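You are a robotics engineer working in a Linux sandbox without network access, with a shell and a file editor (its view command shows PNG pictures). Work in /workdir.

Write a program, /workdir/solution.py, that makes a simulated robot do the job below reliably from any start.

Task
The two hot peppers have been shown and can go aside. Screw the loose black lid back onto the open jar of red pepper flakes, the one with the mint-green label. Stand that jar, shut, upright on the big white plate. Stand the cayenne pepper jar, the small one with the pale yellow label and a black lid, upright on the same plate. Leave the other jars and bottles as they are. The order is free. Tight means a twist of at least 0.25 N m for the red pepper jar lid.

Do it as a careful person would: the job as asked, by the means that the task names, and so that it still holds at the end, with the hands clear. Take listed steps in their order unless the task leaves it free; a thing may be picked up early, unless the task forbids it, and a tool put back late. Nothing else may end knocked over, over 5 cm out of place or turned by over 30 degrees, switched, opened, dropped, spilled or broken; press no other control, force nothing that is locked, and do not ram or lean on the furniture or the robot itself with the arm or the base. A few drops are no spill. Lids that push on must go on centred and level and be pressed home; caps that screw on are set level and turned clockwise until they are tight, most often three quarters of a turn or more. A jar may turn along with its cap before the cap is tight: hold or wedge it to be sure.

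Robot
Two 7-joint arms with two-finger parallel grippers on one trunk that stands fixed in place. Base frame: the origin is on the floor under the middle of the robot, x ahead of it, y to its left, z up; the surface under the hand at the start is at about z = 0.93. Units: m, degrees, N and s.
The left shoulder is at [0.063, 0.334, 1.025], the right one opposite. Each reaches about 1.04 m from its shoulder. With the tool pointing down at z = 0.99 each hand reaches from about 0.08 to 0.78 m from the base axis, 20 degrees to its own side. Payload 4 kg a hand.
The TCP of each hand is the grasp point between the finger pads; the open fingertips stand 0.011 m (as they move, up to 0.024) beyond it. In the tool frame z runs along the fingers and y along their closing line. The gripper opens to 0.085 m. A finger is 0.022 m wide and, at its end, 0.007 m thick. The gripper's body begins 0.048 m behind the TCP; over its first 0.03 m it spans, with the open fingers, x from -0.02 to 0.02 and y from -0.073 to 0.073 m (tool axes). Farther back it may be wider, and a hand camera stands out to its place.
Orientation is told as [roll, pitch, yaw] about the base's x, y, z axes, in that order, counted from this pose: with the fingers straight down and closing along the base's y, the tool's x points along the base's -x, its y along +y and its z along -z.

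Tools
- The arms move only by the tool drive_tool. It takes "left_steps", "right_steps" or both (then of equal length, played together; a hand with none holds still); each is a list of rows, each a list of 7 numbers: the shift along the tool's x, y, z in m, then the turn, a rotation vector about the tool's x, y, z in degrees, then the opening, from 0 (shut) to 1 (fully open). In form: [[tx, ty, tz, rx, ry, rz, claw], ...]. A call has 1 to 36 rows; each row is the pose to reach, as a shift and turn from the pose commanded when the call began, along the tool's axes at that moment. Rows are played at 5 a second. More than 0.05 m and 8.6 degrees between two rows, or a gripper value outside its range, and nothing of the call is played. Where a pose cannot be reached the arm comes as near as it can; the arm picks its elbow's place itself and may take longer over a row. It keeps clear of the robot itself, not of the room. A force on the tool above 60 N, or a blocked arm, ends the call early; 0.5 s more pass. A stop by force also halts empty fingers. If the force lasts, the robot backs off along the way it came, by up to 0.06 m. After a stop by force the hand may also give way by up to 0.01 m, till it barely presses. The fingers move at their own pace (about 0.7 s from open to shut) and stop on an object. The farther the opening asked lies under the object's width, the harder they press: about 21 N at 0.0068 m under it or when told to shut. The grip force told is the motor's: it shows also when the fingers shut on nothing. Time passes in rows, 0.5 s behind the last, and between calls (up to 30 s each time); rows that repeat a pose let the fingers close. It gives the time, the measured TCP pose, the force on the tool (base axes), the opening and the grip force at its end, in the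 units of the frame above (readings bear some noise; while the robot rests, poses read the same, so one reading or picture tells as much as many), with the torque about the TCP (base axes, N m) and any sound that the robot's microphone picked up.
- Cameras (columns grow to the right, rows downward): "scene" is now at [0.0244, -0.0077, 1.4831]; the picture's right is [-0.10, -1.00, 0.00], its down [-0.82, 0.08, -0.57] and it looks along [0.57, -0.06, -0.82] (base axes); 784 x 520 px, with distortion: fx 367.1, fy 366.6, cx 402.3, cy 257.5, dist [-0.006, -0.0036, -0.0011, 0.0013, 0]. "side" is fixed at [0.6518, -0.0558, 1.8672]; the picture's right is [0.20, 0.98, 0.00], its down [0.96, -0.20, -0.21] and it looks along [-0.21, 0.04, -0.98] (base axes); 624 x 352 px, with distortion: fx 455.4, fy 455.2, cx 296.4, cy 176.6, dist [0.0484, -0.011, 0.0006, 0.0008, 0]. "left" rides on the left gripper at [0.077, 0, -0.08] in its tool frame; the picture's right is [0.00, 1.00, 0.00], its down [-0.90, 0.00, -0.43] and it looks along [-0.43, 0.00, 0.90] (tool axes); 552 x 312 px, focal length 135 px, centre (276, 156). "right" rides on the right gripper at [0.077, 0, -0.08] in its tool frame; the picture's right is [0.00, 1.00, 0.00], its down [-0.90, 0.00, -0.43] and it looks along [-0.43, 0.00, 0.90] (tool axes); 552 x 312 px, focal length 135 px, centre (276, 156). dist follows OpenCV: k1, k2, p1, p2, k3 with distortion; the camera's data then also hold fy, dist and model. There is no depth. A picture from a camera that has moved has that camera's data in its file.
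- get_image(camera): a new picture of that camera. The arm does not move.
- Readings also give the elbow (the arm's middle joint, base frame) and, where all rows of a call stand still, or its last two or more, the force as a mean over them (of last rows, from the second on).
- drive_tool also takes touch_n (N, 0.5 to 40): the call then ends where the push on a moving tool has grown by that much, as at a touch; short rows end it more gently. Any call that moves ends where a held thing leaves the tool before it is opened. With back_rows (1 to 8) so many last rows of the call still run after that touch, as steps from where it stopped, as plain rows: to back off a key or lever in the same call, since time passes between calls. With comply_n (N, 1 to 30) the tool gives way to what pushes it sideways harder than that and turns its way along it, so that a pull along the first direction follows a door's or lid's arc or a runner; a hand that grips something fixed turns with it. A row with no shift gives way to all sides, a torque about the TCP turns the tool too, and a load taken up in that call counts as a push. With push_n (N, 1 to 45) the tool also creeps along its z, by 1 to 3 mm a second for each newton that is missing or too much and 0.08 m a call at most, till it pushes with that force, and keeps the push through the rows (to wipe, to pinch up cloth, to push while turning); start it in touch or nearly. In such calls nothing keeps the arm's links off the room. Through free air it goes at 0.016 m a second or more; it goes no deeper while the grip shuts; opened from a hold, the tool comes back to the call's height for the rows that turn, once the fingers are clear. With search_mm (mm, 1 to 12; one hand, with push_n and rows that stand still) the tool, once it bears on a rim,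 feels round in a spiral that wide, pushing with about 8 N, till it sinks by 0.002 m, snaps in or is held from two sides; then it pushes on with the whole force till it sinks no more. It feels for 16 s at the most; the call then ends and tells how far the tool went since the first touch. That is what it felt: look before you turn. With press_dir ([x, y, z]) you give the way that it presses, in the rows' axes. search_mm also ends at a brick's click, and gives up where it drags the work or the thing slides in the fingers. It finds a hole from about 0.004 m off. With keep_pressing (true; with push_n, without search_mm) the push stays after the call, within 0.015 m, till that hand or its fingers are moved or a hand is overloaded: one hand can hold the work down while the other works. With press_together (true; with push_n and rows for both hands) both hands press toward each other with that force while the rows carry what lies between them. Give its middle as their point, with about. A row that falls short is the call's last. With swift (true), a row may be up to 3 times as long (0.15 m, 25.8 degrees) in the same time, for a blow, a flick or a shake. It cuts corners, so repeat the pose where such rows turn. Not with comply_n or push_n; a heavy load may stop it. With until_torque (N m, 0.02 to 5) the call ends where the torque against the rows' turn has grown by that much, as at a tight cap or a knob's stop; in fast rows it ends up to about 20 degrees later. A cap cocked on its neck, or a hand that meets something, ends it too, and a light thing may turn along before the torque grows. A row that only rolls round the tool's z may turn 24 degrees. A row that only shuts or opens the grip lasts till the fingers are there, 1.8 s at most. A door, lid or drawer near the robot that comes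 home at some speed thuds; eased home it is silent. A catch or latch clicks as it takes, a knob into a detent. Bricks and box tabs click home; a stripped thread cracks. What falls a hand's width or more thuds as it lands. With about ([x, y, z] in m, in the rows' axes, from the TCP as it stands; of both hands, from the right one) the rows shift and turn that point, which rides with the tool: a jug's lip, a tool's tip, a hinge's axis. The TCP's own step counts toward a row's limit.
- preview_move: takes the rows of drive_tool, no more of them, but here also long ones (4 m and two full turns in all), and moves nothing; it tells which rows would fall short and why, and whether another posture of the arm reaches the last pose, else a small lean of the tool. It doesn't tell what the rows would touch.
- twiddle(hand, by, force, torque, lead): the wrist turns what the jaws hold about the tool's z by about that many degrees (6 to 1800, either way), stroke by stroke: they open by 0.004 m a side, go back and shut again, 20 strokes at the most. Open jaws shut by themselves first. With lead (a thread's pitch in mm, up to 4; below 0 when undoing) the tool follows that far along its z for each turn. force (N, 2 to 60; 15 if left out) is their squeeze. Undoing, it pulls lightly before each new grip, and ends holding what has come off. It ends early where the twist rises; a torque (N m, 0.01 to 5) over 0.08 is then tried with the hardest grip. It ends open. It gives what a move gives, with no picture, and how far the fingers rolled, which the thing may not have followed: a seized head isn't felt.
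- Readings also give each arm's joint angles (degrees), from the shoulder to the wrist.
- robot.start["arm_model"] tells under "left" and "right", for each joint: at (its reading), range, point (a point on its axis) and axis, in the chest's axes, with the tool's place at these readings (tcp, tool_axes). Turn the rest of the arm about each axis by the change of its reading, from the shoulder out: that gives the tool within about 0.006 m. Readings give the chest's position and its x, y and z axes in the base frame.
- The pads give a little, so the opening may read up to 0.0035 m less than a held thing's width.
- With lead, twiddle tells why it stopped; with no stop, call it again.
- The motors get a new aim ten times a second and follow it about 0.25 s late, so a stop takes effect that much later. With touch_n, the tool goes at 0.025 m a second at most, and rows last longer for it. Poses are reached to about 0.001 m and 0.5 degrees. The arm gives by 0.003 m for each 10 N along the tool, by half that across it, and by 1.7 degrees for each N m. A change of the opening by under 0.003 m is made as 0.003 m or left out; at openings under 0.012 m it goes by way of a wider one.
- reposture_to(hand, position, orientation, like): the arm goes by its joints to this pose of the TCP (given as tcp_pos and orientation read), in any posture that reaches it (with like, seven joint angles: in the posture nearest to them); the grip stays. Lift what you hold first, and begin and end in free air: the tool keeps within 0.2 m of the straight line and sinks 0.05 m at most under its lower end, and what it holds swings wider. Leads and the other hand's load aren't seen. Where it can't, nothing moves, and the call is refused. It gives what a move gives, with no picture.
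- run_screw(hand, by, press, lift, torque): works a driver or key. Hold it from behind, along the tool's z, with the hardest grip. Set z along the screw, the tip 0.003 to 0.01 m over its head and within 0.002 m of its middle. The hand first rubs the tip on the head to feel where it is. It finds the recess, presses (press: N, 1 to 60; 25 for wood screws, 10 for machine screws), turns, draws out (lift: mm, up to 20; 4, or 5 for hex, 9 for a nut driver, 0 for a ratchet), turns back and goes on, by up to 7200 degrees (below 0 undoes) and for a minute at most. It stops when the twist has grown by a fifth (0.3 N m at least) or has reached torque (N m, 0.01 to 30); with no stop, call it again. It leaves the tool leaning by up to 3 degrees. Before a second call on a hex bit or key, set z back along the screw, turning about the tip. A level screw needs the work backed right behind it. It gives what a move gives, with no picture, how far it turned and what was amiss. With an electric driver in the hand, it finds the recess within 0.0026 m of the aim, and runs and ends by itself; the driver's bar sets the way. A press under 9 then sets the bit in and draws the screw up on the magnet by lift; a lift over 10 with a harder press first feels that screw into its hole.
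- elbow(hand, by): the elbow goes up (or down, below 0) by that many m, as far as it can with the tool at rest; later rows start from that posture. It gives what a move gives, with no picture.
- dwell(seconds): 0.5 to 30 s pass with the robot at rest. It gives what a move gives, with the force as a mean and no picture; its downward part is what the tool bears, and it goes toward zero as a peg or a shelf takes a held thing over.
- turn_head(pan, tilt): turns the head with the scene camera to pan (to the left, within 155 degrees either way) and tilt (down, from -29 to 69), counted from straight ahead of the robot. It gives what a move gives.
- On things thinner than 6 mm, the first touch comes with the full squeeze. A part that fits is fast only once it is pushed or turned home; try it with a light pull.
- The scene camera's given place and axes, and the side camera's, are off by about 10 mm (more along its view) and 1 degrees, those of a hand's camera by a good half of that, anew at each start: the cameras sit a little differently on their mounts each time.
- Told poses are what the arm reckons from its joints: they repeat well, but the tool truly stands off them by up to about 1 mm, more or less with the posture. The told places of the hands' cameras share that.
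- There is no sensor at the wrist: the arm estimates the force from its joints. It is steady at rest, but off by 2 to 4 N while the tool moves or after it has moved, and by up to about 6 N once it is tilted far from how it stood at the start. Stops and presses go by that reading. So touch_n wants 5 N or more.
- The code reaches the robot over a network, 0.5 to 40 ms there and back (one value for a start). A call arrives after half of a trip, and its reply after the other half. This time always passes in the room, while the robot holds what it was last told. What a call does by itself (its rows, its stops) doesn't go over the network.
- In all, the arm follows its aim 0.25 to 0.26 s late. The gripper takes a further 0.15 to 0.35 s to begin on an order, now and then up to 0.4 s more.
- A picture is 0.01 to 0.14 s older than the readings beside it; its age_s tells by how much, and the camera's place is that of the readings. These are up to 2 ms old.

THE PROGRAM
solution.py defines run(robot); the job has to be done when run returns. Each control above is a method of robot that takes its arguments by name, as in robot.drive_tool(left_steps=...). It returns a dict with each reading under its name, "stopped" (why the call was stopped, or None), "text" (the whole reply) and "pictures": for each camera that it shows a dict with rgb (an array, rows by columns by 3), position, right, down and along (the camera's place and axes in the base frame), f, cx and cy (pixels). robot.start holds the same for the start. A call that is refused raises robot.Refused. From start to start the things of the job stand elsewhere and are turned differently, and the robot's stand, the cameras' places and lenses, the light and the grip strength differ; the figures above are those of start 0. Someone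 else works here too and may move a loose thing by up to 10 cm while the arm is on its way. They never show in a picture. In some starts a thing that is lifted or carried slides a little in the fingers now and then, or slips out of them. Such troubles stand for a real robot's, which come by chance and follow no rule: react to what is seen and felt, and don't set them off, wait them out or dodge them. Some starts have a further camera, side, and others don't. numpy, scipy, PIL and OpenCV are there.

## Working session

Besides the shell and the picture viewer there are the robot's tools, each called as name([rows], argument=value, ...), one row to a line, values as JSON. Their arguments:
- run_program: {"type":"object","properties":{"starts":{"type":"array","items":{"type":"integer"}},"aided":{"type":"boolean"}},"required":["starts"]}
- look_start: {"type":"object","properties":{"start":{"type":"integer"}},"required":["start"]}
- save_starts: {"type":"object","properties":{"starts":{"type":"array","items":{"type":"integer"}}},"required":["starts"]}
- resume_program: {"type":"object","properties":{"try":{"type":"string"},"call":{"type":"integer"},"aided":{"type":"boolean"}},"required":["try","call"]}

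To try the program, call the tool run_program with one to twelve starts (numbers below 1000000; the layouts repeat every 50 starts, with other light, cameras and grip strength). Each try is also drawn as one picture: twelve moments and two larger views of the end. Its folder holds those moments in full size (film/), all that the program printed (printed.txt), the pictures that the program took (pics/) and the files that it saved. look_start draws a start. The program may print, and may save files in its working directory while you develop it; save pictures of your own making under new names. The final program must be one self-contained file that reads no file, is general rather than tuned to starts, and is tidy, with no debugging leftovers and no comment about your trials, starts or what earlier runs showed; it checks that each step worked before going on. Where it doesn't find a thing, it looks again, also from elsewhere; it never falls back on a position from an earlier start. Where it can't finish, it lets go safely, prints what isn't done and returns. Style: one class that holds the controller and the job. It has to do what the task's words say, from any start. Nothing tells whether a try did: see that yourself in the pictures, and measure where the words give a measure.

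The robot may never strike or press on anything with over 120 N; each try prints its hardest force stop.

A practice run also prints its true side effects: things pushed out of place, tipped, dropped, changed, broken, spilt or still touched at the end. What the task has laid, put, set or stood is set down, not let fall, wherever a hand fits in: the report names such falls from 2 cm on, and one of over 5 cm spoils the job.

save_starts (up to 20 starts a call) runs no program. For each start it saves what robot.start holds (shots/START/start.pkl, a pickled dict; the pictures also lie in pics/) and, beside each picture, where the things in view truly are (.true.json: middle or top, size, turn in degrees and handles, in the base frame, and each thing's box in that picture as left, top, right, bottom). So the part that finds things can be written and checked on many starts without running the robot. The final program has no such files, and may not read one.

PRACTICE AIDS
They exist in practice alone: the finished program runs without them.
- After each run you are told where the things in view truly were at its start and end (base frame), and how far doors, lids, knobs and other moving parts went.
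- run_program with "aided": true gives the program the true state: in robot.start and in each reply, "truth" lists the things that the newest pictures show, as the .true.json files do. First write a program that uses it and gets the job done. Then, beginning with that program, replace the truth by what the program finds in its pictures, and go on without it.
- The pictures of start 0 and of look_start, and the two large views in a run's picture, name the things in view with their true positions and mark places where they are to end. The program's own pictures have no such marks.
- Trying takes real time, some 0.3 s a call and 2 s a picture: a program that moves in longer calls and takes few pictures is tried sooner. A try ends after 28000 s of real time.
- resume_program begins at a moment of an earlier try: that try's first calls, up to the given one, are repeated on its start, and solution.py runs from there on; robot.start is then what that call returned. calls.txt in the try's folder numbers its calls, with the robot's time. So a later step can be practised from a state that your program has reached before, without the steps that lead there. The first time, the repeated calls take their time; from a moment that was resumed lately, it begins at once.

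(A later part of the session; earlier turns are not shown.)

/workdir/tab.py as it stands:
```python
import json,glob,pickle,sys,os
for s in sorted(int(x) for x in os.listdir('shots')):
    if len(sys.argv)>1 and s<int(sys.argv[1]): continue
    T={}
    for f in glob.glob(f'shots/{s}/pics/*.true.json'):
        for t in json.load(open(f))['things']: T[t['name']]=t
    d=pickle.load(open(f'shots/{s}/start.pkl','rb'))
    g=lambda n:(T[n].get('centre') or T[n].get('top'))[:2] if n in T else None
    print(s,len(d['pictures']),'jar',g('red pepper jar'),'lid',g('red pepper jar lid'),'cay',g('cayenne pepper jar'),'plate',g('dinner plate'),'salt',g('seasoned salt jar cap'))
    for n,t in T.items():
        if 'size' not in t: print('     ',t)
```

View /workdir/pics/m0.png

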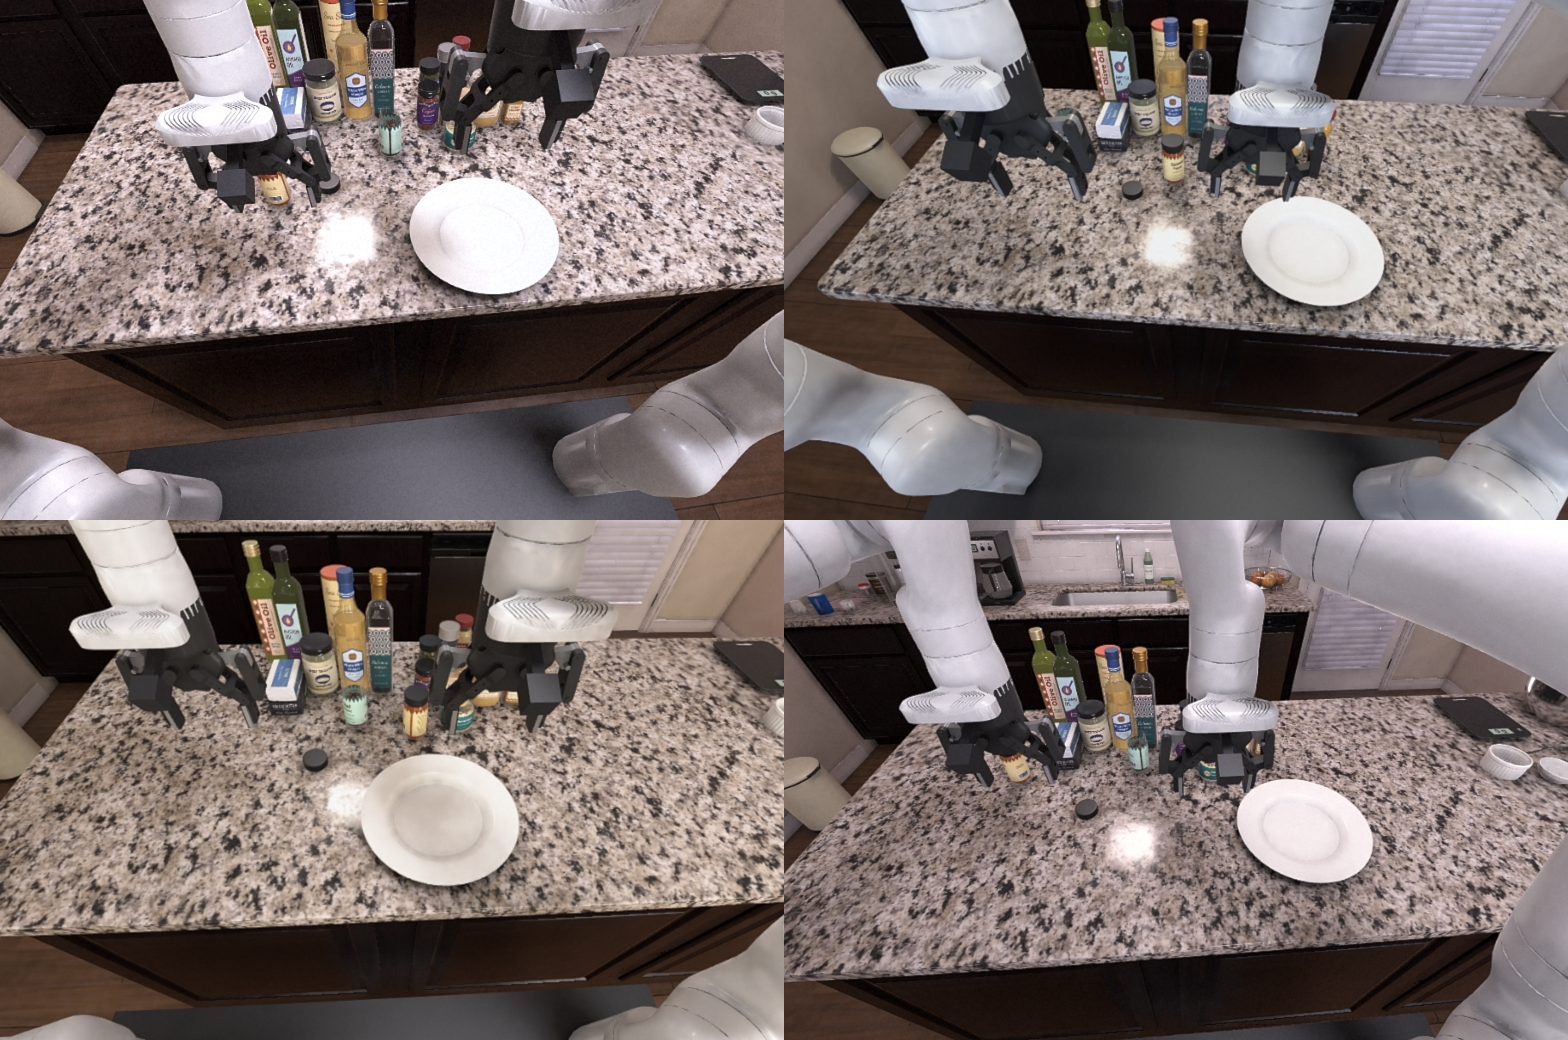

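View /workdir/pics/m8.png

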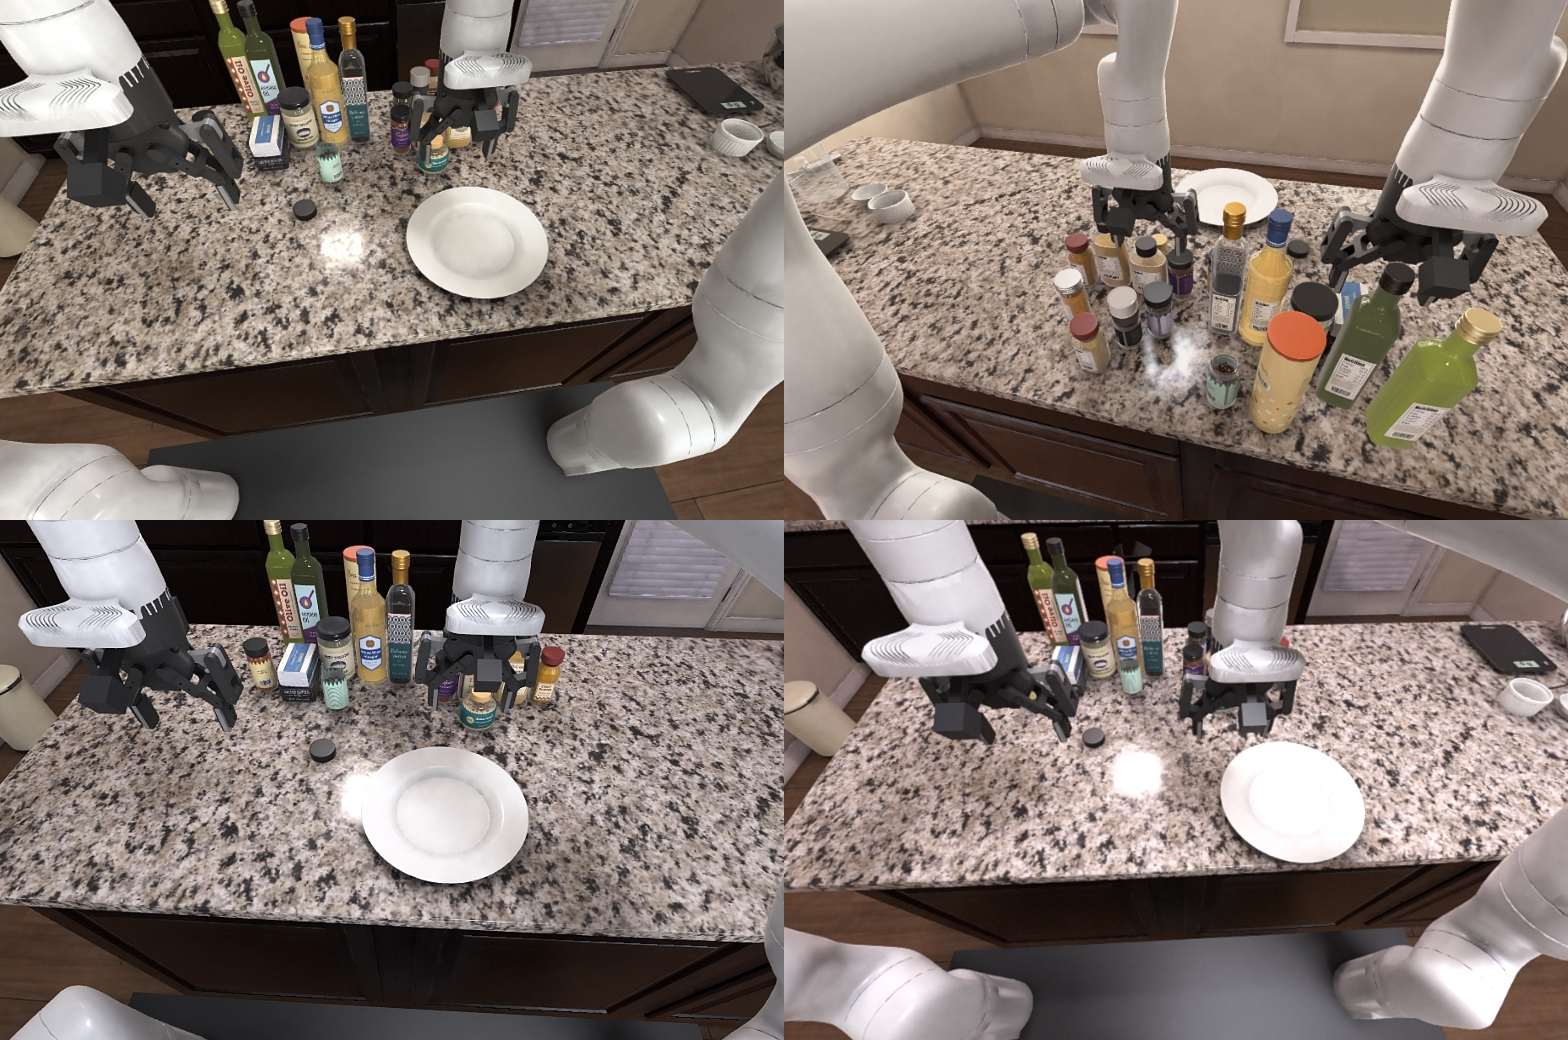

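save_starts(starts=[20,21,22,23,24,25,26,27,28,29,30,31,32,33,34,35,36,37,38,39])

```text
shots/20: start.pkl, pics/000_scene.true.json, pics/000_right.true.json, pics/000_left.true.json, pics/000_side.true.json
shots/21: start.pkl, pics/000_scene.true.json, pics/000_right.true.json, pics/000_left.true.json, pics/000_side.true.json
shots/22: start.pkl, pics/000_scene.true.json, pics/000_right.true.json, pics/000_left.true.json, pics/000_side.true.json
shots/23: start.pkl, pics/000_scene.true.json, pics/000_right.true.json, pics/000_left.true.json, pics/000_side.true.json
shots/24: start.pkl, pics/000_scene.true.json, pics/000_right.true.json, pics/000_left.true.json, pics/000_side.true.json
shots/25: start.pkl, pics/000_scene.true.json, pics/000_right.true.json, pics/000_left.true.json, pics/000_side.true.json
shots/26: start.pkl, pics/000_scene.true.json, pics/000_right.true.json, pics/000_left.true.json, pics/000_side.true.json
shots/27: start.pkl, pics/000_scene.true.json, pics/000_right.true.json, pics/000_left.true.json, pics/000_side.true.json
shots/28: start.pkl, pics/000_scene.true.json, pics/000_right.true.json, pics/000_left.true.json, pics/000_side.true.json
shots/29: start.pkl, pics/000_scene.true.json, pics/000_right.true.json, pics/000_left.true.json, pics/000_side.true.json
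shots/30: start.pkl, pics/000_scene.true.json, pics/000_right.true.json, pics/000_left.true.json, pics/000_side.true.json
shots/31: start.pkl, pics/000_scene.true.json, pics/000_right.true.json, pics/000_left.true.json, pics/000_side.true.json
shots/32: start.pkl, pics/000_scene.true.json, pics/000_right.true.json, pics/000_left.true.json, pics/000_side.true.json
shots/33: start.pkl, pics/000_scene.true.json, pics/000_right.true.json, pics/000_left.true.json, pics/000_side.true.json
shots/34: start.pkl, pics/000_scene.true.json, pics/000_right.true.json, pics/000_left.true.json, pics/000_side.true.json
shots/35: start.pkl, pics/000_scene.true.json, pics/000_right.true.json, pics/000_left.true.json, pics/000_side.true.json
shots/36: start.pkl, pics/000_scene.true.json, pics/000_right.true.json, pics/000_left.true.json, pics/000_side.true.json
shots/37: start.pkl, pics/000_scene.true.json, pics/000_right.true.json, pics/000_left.true.json, pics/000_side.true.json
shots/38: start.pkl, pics/000_scene.true.json, pics/000_right.true.json, pics/000_left.true.json, pics/000_side.true.json
shots/39: start.pkl, pics/000_scene.true.json, pics/000_right.true.json, pics/000_left.true.json, pics/000_side.true.json
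```

save_starts(starts=[40,41,42,43,44,45,46,47,48,49,59,68,109,118,50,51])

```text
shots/40: start.pkl, pics/000_scene.true.json, pics/000_right.true.json, pics/000_left.true.json, pics/000_side.true.json
shots/41: start.pkl, pics/000_scene.true.json, pics/000_right.true.json, pics/000_left.true.json, pics/000_side.true.json
shots/42: start.pkl, pics/000_scene.true.json, pics/000_right.true.json, pics/000_left.true.json, pics/000_side.true.json
shots/43: start.pkl, pics/000_scene.true.json, pics/000_right.true.json, pics/000_left.true.json, pics/000_side.true.json
shots/44: start.pkl, pics/000_scene.true.json, pics/000_right.true.json, pics/000_left.true.json, pics/000_side.true.json
shots/45: start.pkl, pics/000_scene.true.json, pics/000_right.true.json, pics/000_left.true.json, pics/000_side.true.json
shots/46: start.pkl, pics/000_scene.true.json, pics/000_right.true.json, pics/000_left.true.json, pics/000_side.true.json
shots/47: start.pkl, pics/000_scene.true.json, pics/000_right.true.json, pics/000_left.true.json, pics/000_side.true.json
shots/48: start.pkl, pics/000_scene.true.json, pics/000_right.true.json, pics/000_left.true.json, pics/000_side.true.json
shots/49: start.pkl, pics/000_scene.true.json, pics/000_right.true.json, pics/000_left.true.json, pics/000_side.true.json
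shots/59: start.pkl, pics/000_scene.true.json, pics/000_right.true.json, pics/000_left.true.json, pics/000_side.true.json
shots/68: start.pkl, pics/000_scene.true.json, pics/000_right.true.json, pics/000_left.true.json, pics/000_side.true.json
shots/109: start.pkl, pics/000_scene.true.json, pics/000_right.true.json, pics/000_left.true.json, pics/000_side.true.json
shots/118: start.pkl, pics/000_scene.true.json, pics/000_right.true.json, pics/000_left.true.json, pics/000_side.true.json
shots/50: start.pkl, pics/000_scene.true.json, pics/000_right.true.json, pics/000_left.true.json, pics/000_side.true.json
shots/51: start.pkl, pics/000_scene.true.json, pics/000_right.true.json, pics/000_left.true.json, pics/000_side.true.json
```

```bash
cd /workdir && python3 tab.py 20 | grep -v grinder; python3 - <<'E'
import json,glob,os
A={}
for s in range(50):
    T={}
    for f in glob.glob(f'shots/{s}/pics/*.true.json'):
        for t in json.load(open(f))['things']: T[t['name']]=t
    ref=None
    for n,t in T.items():
        if 'size' in t: A.setdefault(n,[]).append((s,t['centre'],t['size'],t['yaw'],t['foot_top_z']))
for n,v in sorted(A.items()):
    print(n,len(v),v[0])
E
```

```text
20 4 jar [0.645, 0.081] lid [0.6, 0.18] cay [0.794, 0.407] plate [0.466, -0.203] salt [0.707, -0.115]
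21 4 jar [0.724, 0.233] lid [0.55, 0.08] cay [0.624, 0.224] plate [0.4, -0.394] salt [0.657, -0.215]
22 4 jar [0.655, -0.089] lid [0.6, 0.13] cay [0.795, 0.373] plate [0.411, -0.225] salt [0.707, -0.165]
23 4 jar [0.565, 0.199] lid [0.55, 0.13] cay [0.763, 0.353] plate [0.421, -0.271] salt [0.657, -0.165]
24 4 jar [0.676, 0.041] lid [0.6, 0.18] cay [0.69, 0.21] plate [0.45, -0.272] salt [0.707, -0.115]
25 4 jar [0.616, 0.167] lid [0.55, 0.08] cay [0.548, -0.042] plate [0.411, -0.309] salt [0.657, -0.215]
26 4 jar [0.608, -0.115] lid [0.55, 0.08] cay [0.537, 0.236] plate [0.386, -0.239] salt [0.657, -0.215]
27 4 jar [0.705, 0.36] lid [0.55, 0.18] cay [0.658, -0.011] plate [0.43, -0.01] salt [0.657, -0.115]
28 4 jar [0.616, -0.009] lid [0.55, 0.13] cay [0.728, 0.351] plate [0.4, -0.356] salt [0.657, -0.165]
29 4 jar [0.616, 0.168] lid [0.55, 0.08] cay [0.643, -0.032] plate [0.472, -0.288] salt [0.657, -0.215]
30 4 jar [0.703, 0.131] lid [0.6, 0.08] cay [0.684, 0.277] plate [0.478, -0.149] salt [0.707, -0.215]
31 4 jar [0.627, -0.028] lid [0.55, 0.13] cay [0.566, 0.28] plate [0.39, -0.374] salt [0.657, -0.165]
32 4 jar [0.657, 0.058] lid [0.55, 0.13] cay [0.654, -0.051] plate [0.384, -0.343] salt [0.657, -0.165]
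33 4 jar [0.696, 0.04] lid [0.65, 0.13] cay [0.77, 0.0] plate [0.471, -0.119] salt [0.757, -0.165]
34 4 jar [0.671, 0.003] lid [0.55, 0.08] cay [0.637, 0.144] plate [0.436, -0.363] salt [0.657, -0.215]
35 4 jar [0.612, 0.109] lid [0.6, 0.18] cay [0.692, 0.023] plate [0.471, -0.133] salt [0.707, -0.115]
36 4 jar [0.677, -0.107] lid [0.6, 0.08] cay [0.747, -0.028] plate [0.418, -0.146] salt [0.707, -0.215]
37 4 jar [0.63, -0.017] lid [0.6, 0.08] cay [0.689, 0.246] plate [0.487, -0.36] salt [0.707, -0.215]
38 4 jar [0.673, 0.056] lid [0.55, 0.13] cay [0.788, 0.353] plate [0.395, -0.204] salt [0.657, -0.165]
39 4 jar [0.905, 0.3] lid [0.6, 0.13] cay [0.751, 0.31] plate [0.411, -0.114] salt [0.707, -0.165]
40 4 jar [0.66, -0.072] lid [0.55, 0.13] cay [0.724, 0.343] plate [0.386, -0.131] salt [0.657, -0.165]
41 4 jar [0.64, 0.068] lid [0.55, 0.08] cay [0.548, 0.165] plate [0.364, -0.336] salt [0.657, -0.215]
42 4 jar [0.618, 0.276] lid [0.55, 0.13] cay [0.674, -0.032] plate [0.387, -0.275] salt [0.657, -0.165]
43 4 jar [0.677, 0.237] lid [0.6, 0.13] cay [0.861, 0.326] plate [0.458, -0.194] salt [0.707, -0.165]
44 4 jar [0.294, 0.038] lid None cay [0.603, -0.182] plate [0.787, 0.114] salt None
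45 4 jar [0.844, 0.302] lid [0.6, 0.13] cay [0.598, 0.231] plate [0.415, -0.321] salt [0.707, -0.165]
46 4 jar [0.676, 0.032] lid [0.55, 0.13] cay [0.64, 0.15] plate [0.405, -0.128] salt [0.657, -0.165]
47 4 jar [0.928, 0.0] lid [0.55, 0.13] cay [0.571, 0.253] plate [0.374, -0.278] salt [0.657, -0.165]
48 4 jar [0.616, 0.209] lid [0.55, 0.08] cay [0.604, 0.291] plate [0.374, -0.166] salt [0.657, -0.215]
49 4 jar [0.747, 0.284] lid [0.55, 0.08] cay [0.616, 0.224] plate [0.387, -0.332] salt [0.657, -0.215]
50 4 jar [0.693, -0.058] lid [0.6, 0.08] cay [0.571, 0.178] plate [0.433, -0.205] salt [0.707, -0.215]
51 4 jar [0.782, 0.371] lid [0.6, 0.18] cay [0.656, 0.09] plate [0.456, -0.2] salt [0.707, -0.115]
59 4 jar [0.322, 0.037] lid None cay [0.538, 0.076] plate [0.862, 0.11] salt None
68 4 jar [0.953, 0.029] lid [0.6, 0.18] cay [0.752, 0.178] plate [0.452, -0.196] salt [0.707, -0.115]
109 4 jar [0.322, 0.037] lid None cay [0.538, 0.076] plate [0.862, 0.11] salt None
118 4 jar [0.953, 0.029] lid [0.6, 0.18] cay [0.752, 0.178] plate [0.452, -0.196] salt [0.707, -0.115]
avocado oil bottle 2 (9, [0.369, -0.14, 1.067], [0.057, 0.057, 0.273], 78.0, [0.93, 1.203])
avocado oil bottle cap 2 (9, [0.369, -0.14, 1.196], [0.033, 0.033, 0.022], 78.0, [1.185, 1.207])
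balsamic vinegar bottle 12 (8, [0.786, -0.005, 1.062], [0.054, 0.054, 0.264], -93.0, [0.93, 1.194])
balsamic vinegar bottle cap 27 (2, [0.786, -0.005, 1.187], [0.033, 0.033, 0.021], -93.0, [1.176, 1.197])
butter block 19 (2, [0.749, 0.208, 0.949], [0.071, 0.108, 0.038], -89.0, [0.93, 0.968])
cajun seasoning jar 37 (1, [0.778, -0.05, 0.98], [0.047, 0.047, 0.101], -90.0, [0.93, 1.031])
cajun seasoning jar lid 43 (1, [0.778, -0.05, 1.027], [0.048, 0.048, 0.014], -90.0, [1.02, 1.034])
cayenne pepper jar 50 (0, [0.571, 0.178, 0.982], [0.048, 0.048, 0.103], 154.0, [0.93, 1.033])
cayenne pepper jar lid 39 (0, [0.571, 0.178, 1.029], [0.049, 0.049, 0.016], 154.0, [1.021, 1.037])
curry powder jar 11 (8, [0.735, -0.305, 0.985], [0.048, 0.048, 0.11], -92.0, [0.93, 1.04])
curry powder jar lid 21 (4, [0.735, -0.305, 1.036], [0.045, 0.044, 0.014], -92.0, [1.029, 1.043])
dijon mustard bottle 35 (1, [0.778, -0.115, 0.991], [0.074, 0.046, 0.121], -89.0, [0.93, 1.051])
dijon mustard bottle cap 44 (1, [0.778, -0.115, 1.045], [0.04, 0.04, 0.02], -89.0, [1.035, 1.055])
dinner plate 50 (0, [0.433, -0.205, 0.942], [0.27, 0.266, 0.025], -175.0, [0.93, 0.955])
olive oil bottle 1 (44, [0.322, -0.211, 1.063], [0.057, 0.057, 0.267], 92.0, [0.93, 1.197])
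olive oil bottle cap 2 (9, [0.322, -0.211, 1.189], [0.033, 0.033, 0.022], 92.0, [1.178, 1.2])
oregano jar lid 2 (9, [0.428, 0.167, 1.027], [0.05, 0.05, 0.016], 104.0, [1.019, 1.035])
pepper grinder cap 2 (9, [0.392, 0.216, 1.037], [0.048, 0.048, 0.026], 90.0, [1.024, 1.05])
ramekin 1 (13, [0.62, -0.9, 0.953], [0.09, 0.088, 0.046], -90.0, [0.93, 0.976])
red pepper jar 50 (0, [0.693, -0.058, 0.982], [0.048, 0.048, 0.103], 84.0, [0.93, 1.033])
red pepper jar lid 48 (0, [0.6, 0.08, 0.938], [0.049, 0.049, 0.016], -90.0, [0.93, 0.946])
sea salt canister lid 2 (9, [0.312, -0.041, 1.136], [0.069, 0.067, 0.007], 93.0, [1.133, 1.14])
seasoned salt jar 45 (1, [0.707, -0.115, 0.965], [0.069, 0.069, 0.071], -88.0, [0.93, 1.001])
seasoned salt jar cap 47 (0, [0.707, -0.215, 0.998], [0.038, 0.037, 0.013], -88.0, [0.991, 1.004])
stone ground mustard bottle 31 (4, [0.726, -0.24, 1.011], [0.072, 0.043, 0.162], -92.0, [0.93, 1.092])
stone ground mustard bottle cap 44 (1, [0.777, -0.19, 1.086], [0.035, 0.034, 0.019], -92.0, [1.076, 1.095])
tallow jar 4 (7, [0.797, 0.136, 0.989], [0.072, 0.072, 0.119], -77.0, [0.93, 1.049])
tallow jar lid 9 (2, [0.797, 0.136, 1.045], [0.073, 0.072, 0.015], -77.0, [1.037, 1.052])
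white wine vinegar bottle 8 (2, [0.791, 0.059, 1.062], [0.068, 0.068, 0.264], -85.0, [0.93, 1.194])
white wine vinegar bottle cap 15 (2, [0.791, 0.059, 1.188], [0.033, 0.032, 0.02], -85.0, [1.178, 1.198])
```

```bash
cd /workdir && python3 - <<'E'
import cv2,numpy as np
def pad(i): 
    o=np.zeros((520,784,3),np.uint8); r=cv2.resize(i,None,fx=784/i.shape[1],fy=784/i.shape[1],interpolation=cv2.INTER_CUBIC); o[:r.shape[0]]=r; return o
for nm,ss in (('a',(9,44)),('b',(18,47)),('c',(14,39))):
    rows=[np.hstack([cv2.imread(f'shots/{s}/pics/000_scene.png'),pad(cv2.imread(f'shots/{s}/pics/000_side.png'))]) for s in ss]
    cv2.imwrite(f'pics/h{nm}.png',np.vstack(rows))
E
```

```text
(no output)
```

View /workdir/pics/ha.png

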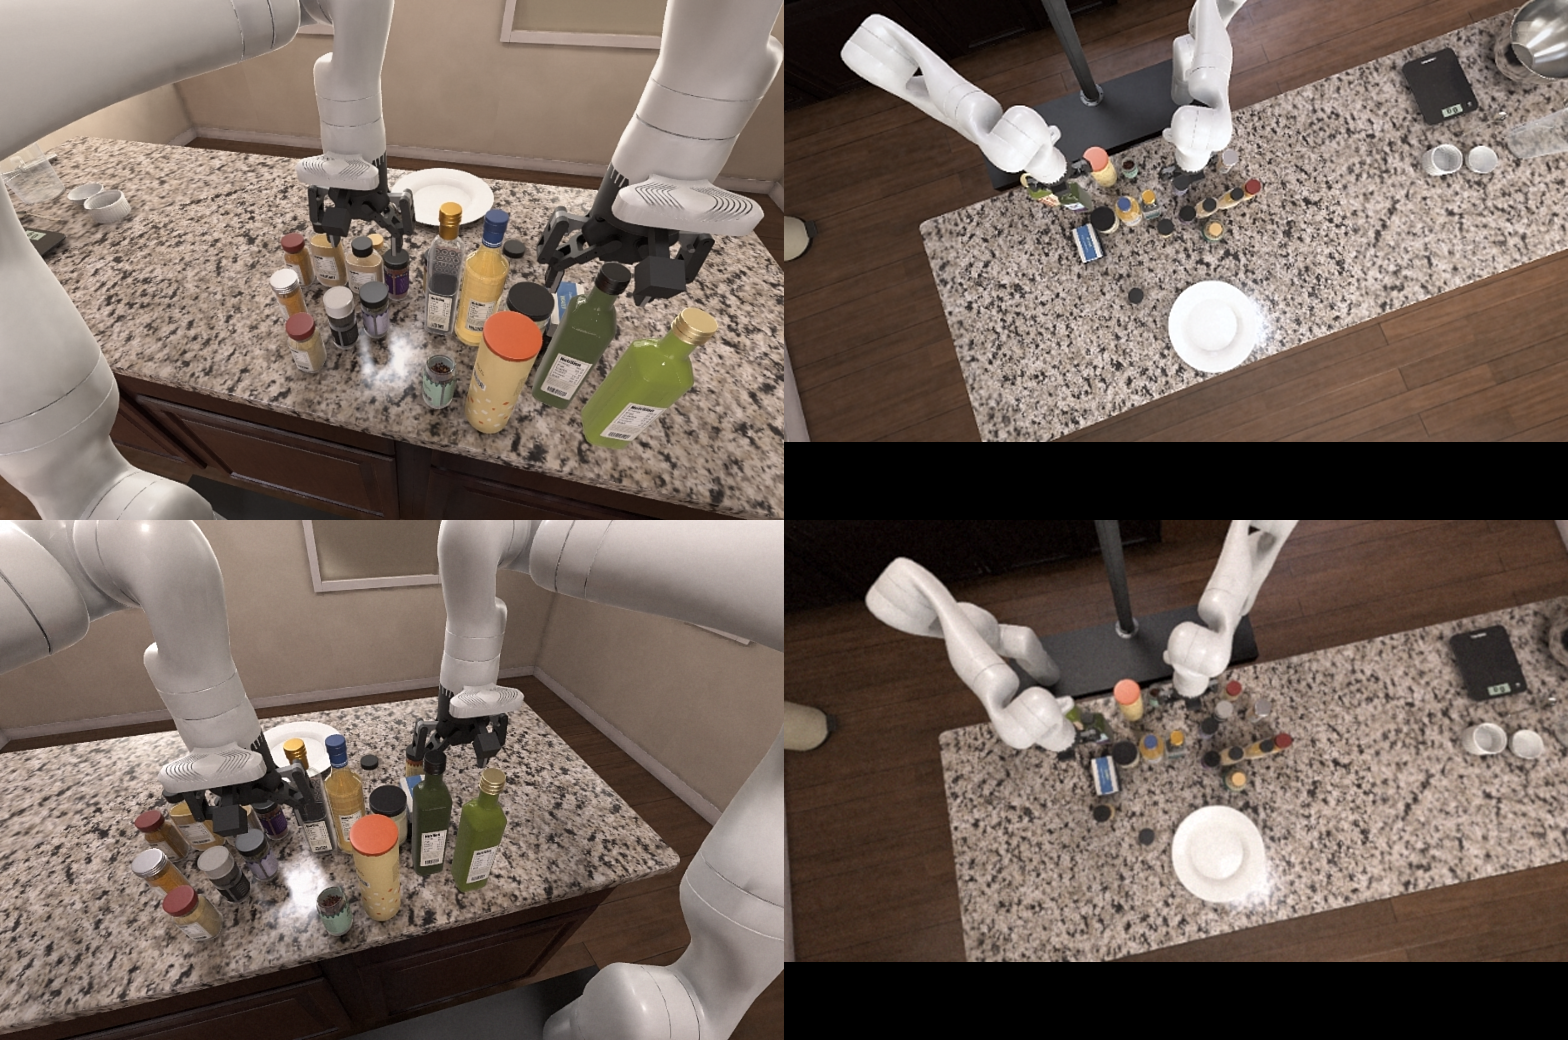

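View /workdir/pics/hb.png

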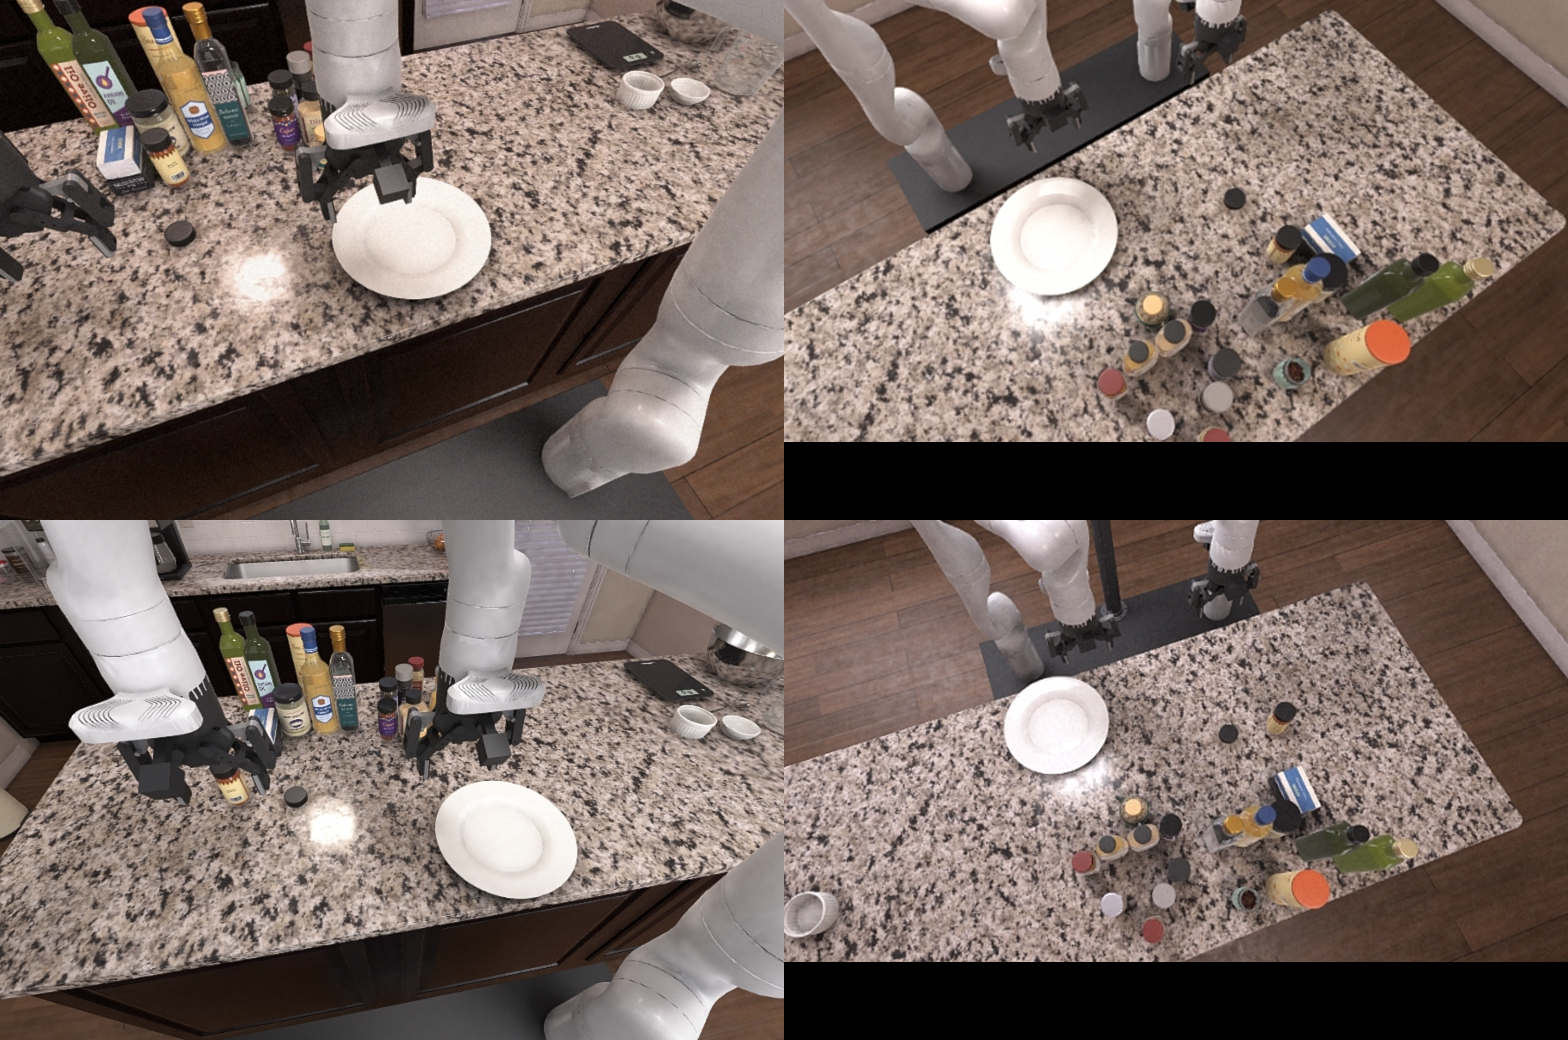

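```bash
cd /workdir && cat > solution.py <<'E'
import time, numpy as np
def show(tag, r, t0):
    print('==', tag, 'real %.2f' % (time.time()-t0), 'keys', [k for k in r if k not in ('text',)], 'pics', list(r.get('pictures') or []))
    print(r['text'])
def run(robot):
    print([a for a in dir(robot) if not a.startswith('_')])
    t=time.time(); r=robot.drive_tool(left_steps=[[0,0,-0.03*i,0,0,0,1] for i in range(1,6)]); show('drive',r,t)
    print(type(r['pictures']), r.get('truth'))
    t=time.time(); r=robot.get_image(camera='left'); show('img',r,t)
    t=time.time(); r=robot.preview_move(left_steps=[[-0.2,0,0,0,0,0,1],[-0.6,0,0,0,0,0,1]]); show('prev',r,t)
    t=time.time(); r=robot.turn_head(pan=10,tilt=45); show('head',r,t)
    t=time.time(); r=robot.dwell(seconds=0.5); show('dwell',r,t)
    t=time.time(); r=robot.reposture_to(hand='left',position=[0.6,0.35,1.35],orientation=[0,-45,0]); show('rep',r,t)
    t=time.time(); r=robot.elbow(hand='left',by=-0.05); show('elbow',r,t)
E
```

```text
(no output)
```

run_program(starts=[0], aided=true)

```text
start 0: the program ran to its end; ended at 10 s after 7 calls; force stops 0; side effects: none; picture: runs/004_start0/film.png
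truly, at the start (base frame, m): red pepper jar middle [0.693, -0.058, 0.982], turned 84.0 degrees; dinner plate middle [0.433, -0.205, 0.942], turned -175.0 degrees; cayenne pepper jar middle [0.571, 0.178, 0.982], turned 154.0 degrees; cayenne pepper jar lid middle [0.571, 0.178, 1.029], turned 154.0 degrees; red pepper jar lid middle [0.6, 0.08, 0.938], turned -90.0 degrees; seasoned salt jar cap middle [0.707, -0.215, 0.998], turned -88.0 degrees
truly, at the end (base frame, m): red pepper jar middle [0.693, -0.058, 0.982], turned 84.0 degrees; dinner plate middle [0.433, -0.205, 0.942], turned -175.0 degrees; cayenne pepper jar middle [0.571, 0.178, 0.982], turned 154.0 degrees; cayenne pepper jar lid middle [0.571, 0.178, 1.029], turned 154.0 degrees; avocado oil bottle cap middle [0.928, 0.144, 1.196], turned -93.0 degrees; olive oil bottle cap middle [0.978, 0.211, 1.189], turned -88.0 degrees; seasoned salt jar cap middle [0.707, -0.215, 0.998], turned -88.0 degrees; white wine vinegar bottle cap middle [0.841, 0.009, 1.188], turned -85.0 degrees
 68.7, 0.3, 106.9, 148.1]
right_elbow: [0.09, -0.321, 1.444]
chest position: [-0.0, 0.0, 1.0249]
chest axes: [[1.0, 0.0, 0.0], [0.0, 1.0, 0.0], [0.0, 0.0, 1.0]]
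head pan, tilt: [10.0, 44.9]
== rep real 3.76 keys ['stopped', 'time', 'left_tcp_pos', 'left_orientation', 'left_contact_force', 'left_wrist_torque', 'left_width', 'left_grasp_force', 'left_joint angles', 'left_elbow', 'right_tcp_pos', 'right_orientation', 'right_contact_force', 'right_wrist_torque', 'right_width', 'right_grasp_force', 'right_joint angles', 'right_elbow', 'chest position', 'chest axes', 'head pan, tilt', 'truth', 'pictures'] pics []
time: 8.0
left_tcp_pos: [0.6004, 0.3501, 1.3503]
left_orientation: [0.0, -45.0, 0.2]
left_contact_force: [-0.9, -0.8, 0.6]
left_wrist_torque: [0.0, -0.01, -0.02]
left_width: 0.0853
left_grasp_force: 0.1
left_joint angles: [115.5, -24.1, 76.2, 63.5, 45.9, 78.4, 156.6]
left_elbow: [0.1411, 0.4749, 1.411]
right_tcp_pos: [0.3422, -0.156, 1.2266]
right_orientation: [0.1, 0.0, 0.0]
right_contact_force: [-2.0, -0.6, 0.3]
right_wrist_torque: [0.16, -0.23, -0.05]
right_width: 0.0853
right_grasp_force: 0.1
right_joint angles: [27.0, 4.3, -5.0, 68.7, 0.3, 106.9, 148.1]
right_elbow: [0.09, -0.321, 1.444]
chest position: [-0.0, 0.0, 1.0249]
chest axes: [[1.0, 0.0, 0.0], [0.0, 1.0, 0.0], [0.0, 0.0, 1.0]]
head pan, tilt: [10.0, 44.9]
== elbow real 2.70 keys ['stopped', 'time', 'left_tcp_pos', 'left_orientation', 'left_contact_force', 'left_wrist_torque', 'left_width', 'left_grasp_force', 'left_joint angles', 'left_elbow', 'right_tcp_pos', 'right_orientation', 'right_contact_force', 'right_wrist_torque', 'right_width', 'right_grasp_force', 'right_joint angles', 'right_elbow', 'chest position', 'chest axes', 'head pan, tilt', 'truth', 'pictures'] pics []
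time: 9.8
left_tcp_pos: [0.6004, 0.35, 1.3502]
left_orientation: [0.0, -45.0, 0.2]
left_contact_force: [-0.6, 0.1, -0.9]
left_wrist_torque: [-0.11, -0.19, -0.18]
left_width: 0.0853
left_grasp_force: 0.1
left_joint angles: [127.6, -37.3, 57.8, 63.4, 72.7, 94.6, 146.5]
left_elbow: [0.219, 0.5229, 1.3629]
right_tcp_pos: [0.3422, -0.156, 1.2267]
right_orientation: [0.1, 0.0, 0.0]
right_contact_force: [-1.9, -0.6, 0.6]
right_wrist_torque: [0.13, -0.23, -0.08]
right_width: 0.0853
right_grasp_force: 0.1
right_joint angles: [27.0, 4.3, -5.0, 68.7, 0.3, 106.9, 148.1]
right_elbow: [0.09, -0.321, 1.444]
chest position: [-0.0, 0.0, 1.0249]
chest axes: [[1.0, 0.0, 0.0], [0.0, 1.0, 0.0], [0.0, 0.0, 1.0]]
head pan, tilt: [10.0, 44.9]
```

```bash
cd /workdir && ls -R runs/004_start0 | head -40; cat runs/004_start0/calls.txt; grep -v -E '^(left_|right_|chest|head|time)' runs/004_start0/printed.txt | cut -c1-900 | sed "s/'left_tcp_pos'.*'head pan, tilt'/.../" | head -40
```

```text
runs/004_start0:
calls.txt
film
film.png
pics
printed.txt
solution.py

runs/004_start0/film:
00_0s.png
01_0s.png
02_0s.png
03_8s.png
04_8s.png
05_8s.png
06_8s.png
07_8s.png
08_8s.png
09_10s.png
10_10s.png
11_10s.png

runs/004_start0/pics:
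000_left.json
000_left.png
000_right.json
000_right.png
000_scene.json
000_scene.png
000_side.json
000_side.png
002_left.json
002_left.png
1 1.6 s drive_tool
2 1.6 s get_image
3 1.6 s preview_move
4 2.8 s turn_head
5 3.8 s dwell
6 8.0 s reposture_to
7 9.8 s elbow
['Refused', 'start']
== drive real 1.33 keys ['stopped', 'time', ..., 'truth', 'pictures'] pics []
left hand out of reach, approached as far as the arm can: row 5 (row 5: joint 6 at its end (1 is at the shoulder); short by 0.022 m and 0.0 degrees)
left joints allow a turn about the tool's z of: [30.0, -320.0]
<class 'dict'> [{'name': 'red pepper jar', 'centre': [0.693, -0.058, 0.982], 'size': [0.048, 0.048, 0.103], 'yaw': 84.0, 'tilt': 0, 'foot_top_z': [0.93, 1.033]}, {'name': 'dinner plate', 'centre': [0.433, -0.205, 0.942], 'size': [0.27, 0.266, 0.025], 'yaw': -175.0, 'tilt': 0, 'foot_top_z': [0.93, 0.955]}, {'name': 'cayenne pepper jar', 'centre': [0.571, 0.178, 0.982], 'size': [0.048, 0.048, 0.103], 'yaw': 154.0, 'tilt': 0, 'foot_top_z': [0.93, 1.033]}, {'name': 'cayenne pepper jar lid', 'centre': [0.571, 0.178, 1.029], 'size': [0.049, 0.049, 0.016], 'yaw': 154.0, 'tilt': 0, 'foot_top_z': [1.021, 1.037]}, {'name': 'red pepper jar lid', 'centre': [0.6, 0.08, 0.938], 'size': [0.049, 0.049, 0.016], 'yaw': -90.0, 'tilt': 0, 'foot_top_z': [0.93, 0.946]}, {'name': 'seasoned salt jar cap', 'centre': [0.707, -0.215, 0.998], 'size': [0.038, 0.037, 0.013], 'yaw': -88.0, 'tilt': 0, 'foot_top_z': [0.
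== img real 0.61 keys ['stopped', 'taken', 'truth', 'pictures'] pics ['left']
taken
== prev real 0.35 keys ['stopped', 'left hand would fall short', 'truth', 'pictures'] pics []
left hand would fall short: row 1, 2 (row 1: joint 6 at its end (1 is at the shoulder); short by 0.18 m and 0.0 degrees; no clear posture reaches the last pose from here)
== head real 0.73 keys ['stopped', 'time', ..., 'truth', 'pictures'] pics []
== dwell real 0.71 keys ['stopped', 'time', ..., 'truth', 'pictures'] pics []
== rep real 3.76 keys ['stopped', 'time', ..., 'truth', 'pictures'] pics []
== elbow real 2.70 keys ['stopped', 'time', ..., 'truth', 'pictures'] pics []
```

```bash
mkdir -p /workdir/dev && cd /workdir && cat > dev/lib0.py <<'E'
import time, pickle, numpy as np, cv2
from scipy.spatial.transform import Rotation as Rot
R0=np.diag([-1.,1.,-1.])
HANDS=('left','right')
def rpy2R(o): return Rot.from_euler('xyz',o,degrees=True).as_matrix()@R0
def R2rpy(R): return Rot.from_matrix(R@R0).as_euler('xyz',degrees=True)
def att(az,tilt,roll=0):
    a,t=np.radians([az,tilt])
    z=np.array([np.sin(t)*np.cos(a),np.sin(t)*np.sin(a),-np.cos(t)]);x=np.array([np.cos(t)*np.cos(a),np.cos(t)*np.sin(a),np.sin(t)])
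    return np.stack([x,np.cross(z,x),z],1)@Rot.from_euler('z',roll,degrees=True).as_matrix()
class Arm:
    def __init__(s,m,chest):
        s.at=np.radians(m['at']);s.rng=np.radians(m['range']);s.pt=np.array(m['point'])+chest;s.ax=np.array(m['axis']);s.ax/=np.linalg.norm(s.ax,axis=1)[:,None]
        s.tcp=np.array(m['tcp'])+chest;s.R=Rot.from_matrix(np.array(m['tool_axes']).T).as_matrix()
    def fk(s,q):
        R=np.eye(3);t=np.zeros(3);P=[];A=[]
        for i in range(7):
            P.append(R@s.pt[i]+t);A.append(R@s.ax[i])
            Ri=Rot.from_rotvec(s.ax[i]*(q[i]-s.at[i])).as_matrix()
            t=t+R@(s.pt[i]-Ri@s.pt[i]);R=R@Ri
        return R@s.tcp+t,R@s.R,np.array(P),np.array(A)
    def ik(s,q,p,R,n=12):
        q=q.copy()
        for _ in range(n):
            p0,Rc,P,A=s.fk(q)
            e=np.r_[p-p0,0.3*Rot.from_matrix(R@Rc.T).as_rotvec()]
            if np.linalg.norm(e)<2e-4:break
            J=np.vstack([np.cross(A,p0-P).T,0.3*A.T])
            dq=J.T@np.linalg.solve(J@J.T+1e-4*np.eye(6),e)
            q=np.clip(q+dq*min(1,0.3/np.abs(dq).max()),s.rng[:,0],s.rng[:,1])
        return q,np.linalg.norm(e)
class Bot:
    def __init__(s,robot):
        s.r=robot;s.last=robot.start;s.log=[];s.views=[]
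        s.cmd={h:s.pose(h) for h in HANDS};s.claw={h:min(1,s.last[h+'_width']/0.085) for h in HANDS}
        for c,p in (robot.start.get('pictures') or {}).items(): s.keep(c,p)
    def pose(s,h): return np.array(s.last[h+'_tcp_pos']),rpy2R(s.last[h+'_orientation'])
    def keep(s,c,p):
        v=dict(p);v['cam']=c;v['state']={k:x for k,x in s.last.items() if k not in('pictures','text','arm_model')};s.views.append(v);return v
    def look(s,c):
        r=s.r.get_image(camera=c);s.truth=r.get('truth');return s.keep(c,r['pictures'][c])
    def take(s,r):
        s.last=r;s.log.append({k:x for k,x in r.items() if k not in('pictures','truth')})
        ex=[l for l in r['text'].split('\n') if not l.startswith(('left_','right_','chest','head','time','left joints','right joints'))]
        if ex or r['stopped']: print('   !',r['time'],r['stopped'],ex)
        return r
    def move(s,step=0.045,turn=8.0,hold=0,claw=None,kw=None,**goals):
        tr={}
        for h,g in goals.items():
            pts=[s.cmd[h]]+(g if isinstance(g,list) else [g]);seq=[]
            for (p0,Ra),(p1,Rb) in zip(pts,pts[1:]):
                p1=np.array(p1,float);p0=np.array(p0,float);rv=Rot.from_matrix(Ra.T@Rb).as_rotvec()
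                n=int(max(1,np.ceil(np.linalg.norm(p1-p0)/step),np.ceil(np.degrees(np.linalg.norm(rv))/turn)))
                seq+=[(p0+(p1-p0)*k/n,Ra@Rot.from_rotvec(rv*k/n).as_matrix()) for k in range(1,n+1)]
            tr[h]=seq
            if claw is not None: s.claw[h]=claw
        n=max(map(len,tr.values()))+hold
        for h in tr: tr[h]+=[tr[h][-1]]*(n-len(tr[h]))
        for a in range(0,n,36):
            args={}
            for h in tr:
                p0,Ra=s.cmd[h]
                args[h+'_steps']=[[*map(float,Ra.T@(p-p0)),*map(float,Rot.from_matrix(Ra.T@R).as_rotvec(degrees=True)),float(s.claw[h])] for p,R in tr[h][a:a+36]]
            r=s.take(s.r.drive_tool(**args,**(kw or {})))
            for h in tr:
                s.cmd[h]=tr[h][a:a+36][-1]
                if r['stopped'] or 'out of reach' in r['text'] or kw: s.cmd[h]=s.pose(h)
            if r['stopped']:break
        return r
    def grip(s,h,w,hold=4): return s.move(claw=w/0.085,hold=hold,**{h:s.cmd[h]})
    def say(s,h,tag=''):
        r=s.last;print(tag,r['time'],h,r[h+'_tcp_pos'],r[h+'_orientation'],'F',r[h+'_contact_force'],'T',r[h+'_wrist_torque'],'w',r[h+'_width'],'g',r[h+'_grasp_force'],'q',r[h+'_joint angles'])
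    def save(s,name='data.pkl'):
        pickle.dump(dict(views=s.views,log=s.log,start={k:v for k,v in s.r.start.items() if k!='pictures'}),open(name,'wb'))
E
cat > dev/t1.py <<'E'
import sys;sys.path.insert(0,'/workdir/dev')
from lib0 import *
d=pickle.load(open('/workdir/shots/0/start.pkl','rb'))
A=Arm(d['arm_model']['left'],np.array(d['chest position']))
p,R,P,X=A.fk(A.at);print(p,R)
print(np.linalg.norm(np.diff(P,axis=0),axis=1))
p,R,P,X=A.fk(np.radians([115.5, -24.1, 76.2, 63.5, 45.9, 78.4, 156.6]));print(p,R2rpy(R),P[3])
p,R,P,X=A.fk(np.zeros(7));print(p,R,P,X)
S=np.array([0.063,0.334,1.025])
def ok(p,R):
    W=p-0.31*R[:,2];d=W-S;L=np.linalg.norm(d)
    if L>0.73 or L<0.25:return '   '
    u=d/L;a=(L*L+0.421**2-0.3145**2)/(2*L);r=np.sqrt(0.421**2-a*a);v=np.array([0,0,1])-u[2]*u;v/=np.linalg.norm(v)
    E=S+a*u+r*v;f=(W-E)/0.3145
    return '%3d'%np.degrees(np.arccos(f@R[:,2]))
for z in (1.25,1.3,1.35):
  for t in (15,30,45,60):
    print(z,t,[ok(np.array([0.063+r,0.334,z]),att(0,t)) for r in np.arange(0.2,1.0,0.1)])
E
python3 dev/t1.py
```

```text
[0.3596 0.1104 1.1445] [[-9.99999590e-01 -1.00224946e-04  8.99974519e-04]
 [-9.97749467e-05  9.99999870e-01  5.00044732e-04]
 [-9.00024518e-04  4.99954733e-04 -9.99999470e-01]]
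[0.12851183 0.21044888 0.21045408 0.2084675  0.10599123 0.16750003]
[0.6005966  0.3498727  1.35059628] [ -0.12934391 -45.02227816   0.28411516] [0.14077128 0.47548389 1.41145932]
[0.05998557 0.3285338  2.06946808] [[-9.99999995e-01 -3.67944528e-05  9.09391923e-05]
 [ 3.67819533e-05 -9.99999990e-01 -1.37446593e-04]
 [ 9.09442486e-05 -1.37443248e-04  9.99999986e-01]] [[0.06       0.33       0.8965    ]
 [0.06006231 0.33535968 1.0249    ]
 [0.06002331 0.34178314 1.23525082]
 [0.06003815 0.33538443 1.4456076 ]
 [0.06004758 0.32899275 1.6539771 ]
 [0.05997162 0.32884261 1.75996819]
 [0.06000045 0.32858231 1.92746802]] [[ 0.00000000e+00  0.00000000e+00 -1.00000000e+00]
 [ 5.67748970e-05  9.99999998e-01  0.00000000e+00]
 [ 3.39251425e-05 -2.22314526e-05  9.99999999e-01]
 [-3.70419244e-05  9.99999999e-01  2.49927712e-05]
 [ 1.11481630e-04 -6.29094322e-05  9.99999992e-01]
 [-1.44343392e-05  9.99999997e-01  7.15512178e-05]
 [ 9.09641939e-05 -1.37401594e-04  9.99999986e-01]]
1.25 15 ['100', ' 95', ' 94', ' 98', '   ', '   ', '   ', '   ']
1.25 30 [' 87', ' 78', ' 74', ' 73', ' 78', '   ', '   ', '   ']
1.25 45 ['157', ' 60', ' 53', ' 49', ' 50', ' 55', '   ', '   ']
1.25 60 ['156', ' 41', ' 30', ' 23', ' 22', ' 25', ' 33', '   ']
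1.3 15 ['109', '104', '104', '111', '   ', '   ', '   ', '   ']
1.3 30 [' 94', ' 87', ' 83', ' 83', ' 90', '   ', '   ', '   ']
1.3 45 ['165', ' 68', ' 61', ' 58', ' 59', ' 67', '   ', '   ']
1.3 60 ['164', ' 49', ' 38', ' 33', ' 31', ' 34', ' 43', '   ']
1.35 15 ['118', '115', '117', '   ', '   ', '   ', '   ', '   ']
1.35 30 ['103', ' 96', ' 93', ' 95', '   ', '   ', '   ', '   ']
1.35 45 ['172', ' 76', ' 70', ' 68', ' 70', ' 82', '   ', '   ']
1.35 60 ['172', ' 56', ' 47', ' 42', ' 40', ' 44', ' 56', '   ']
```

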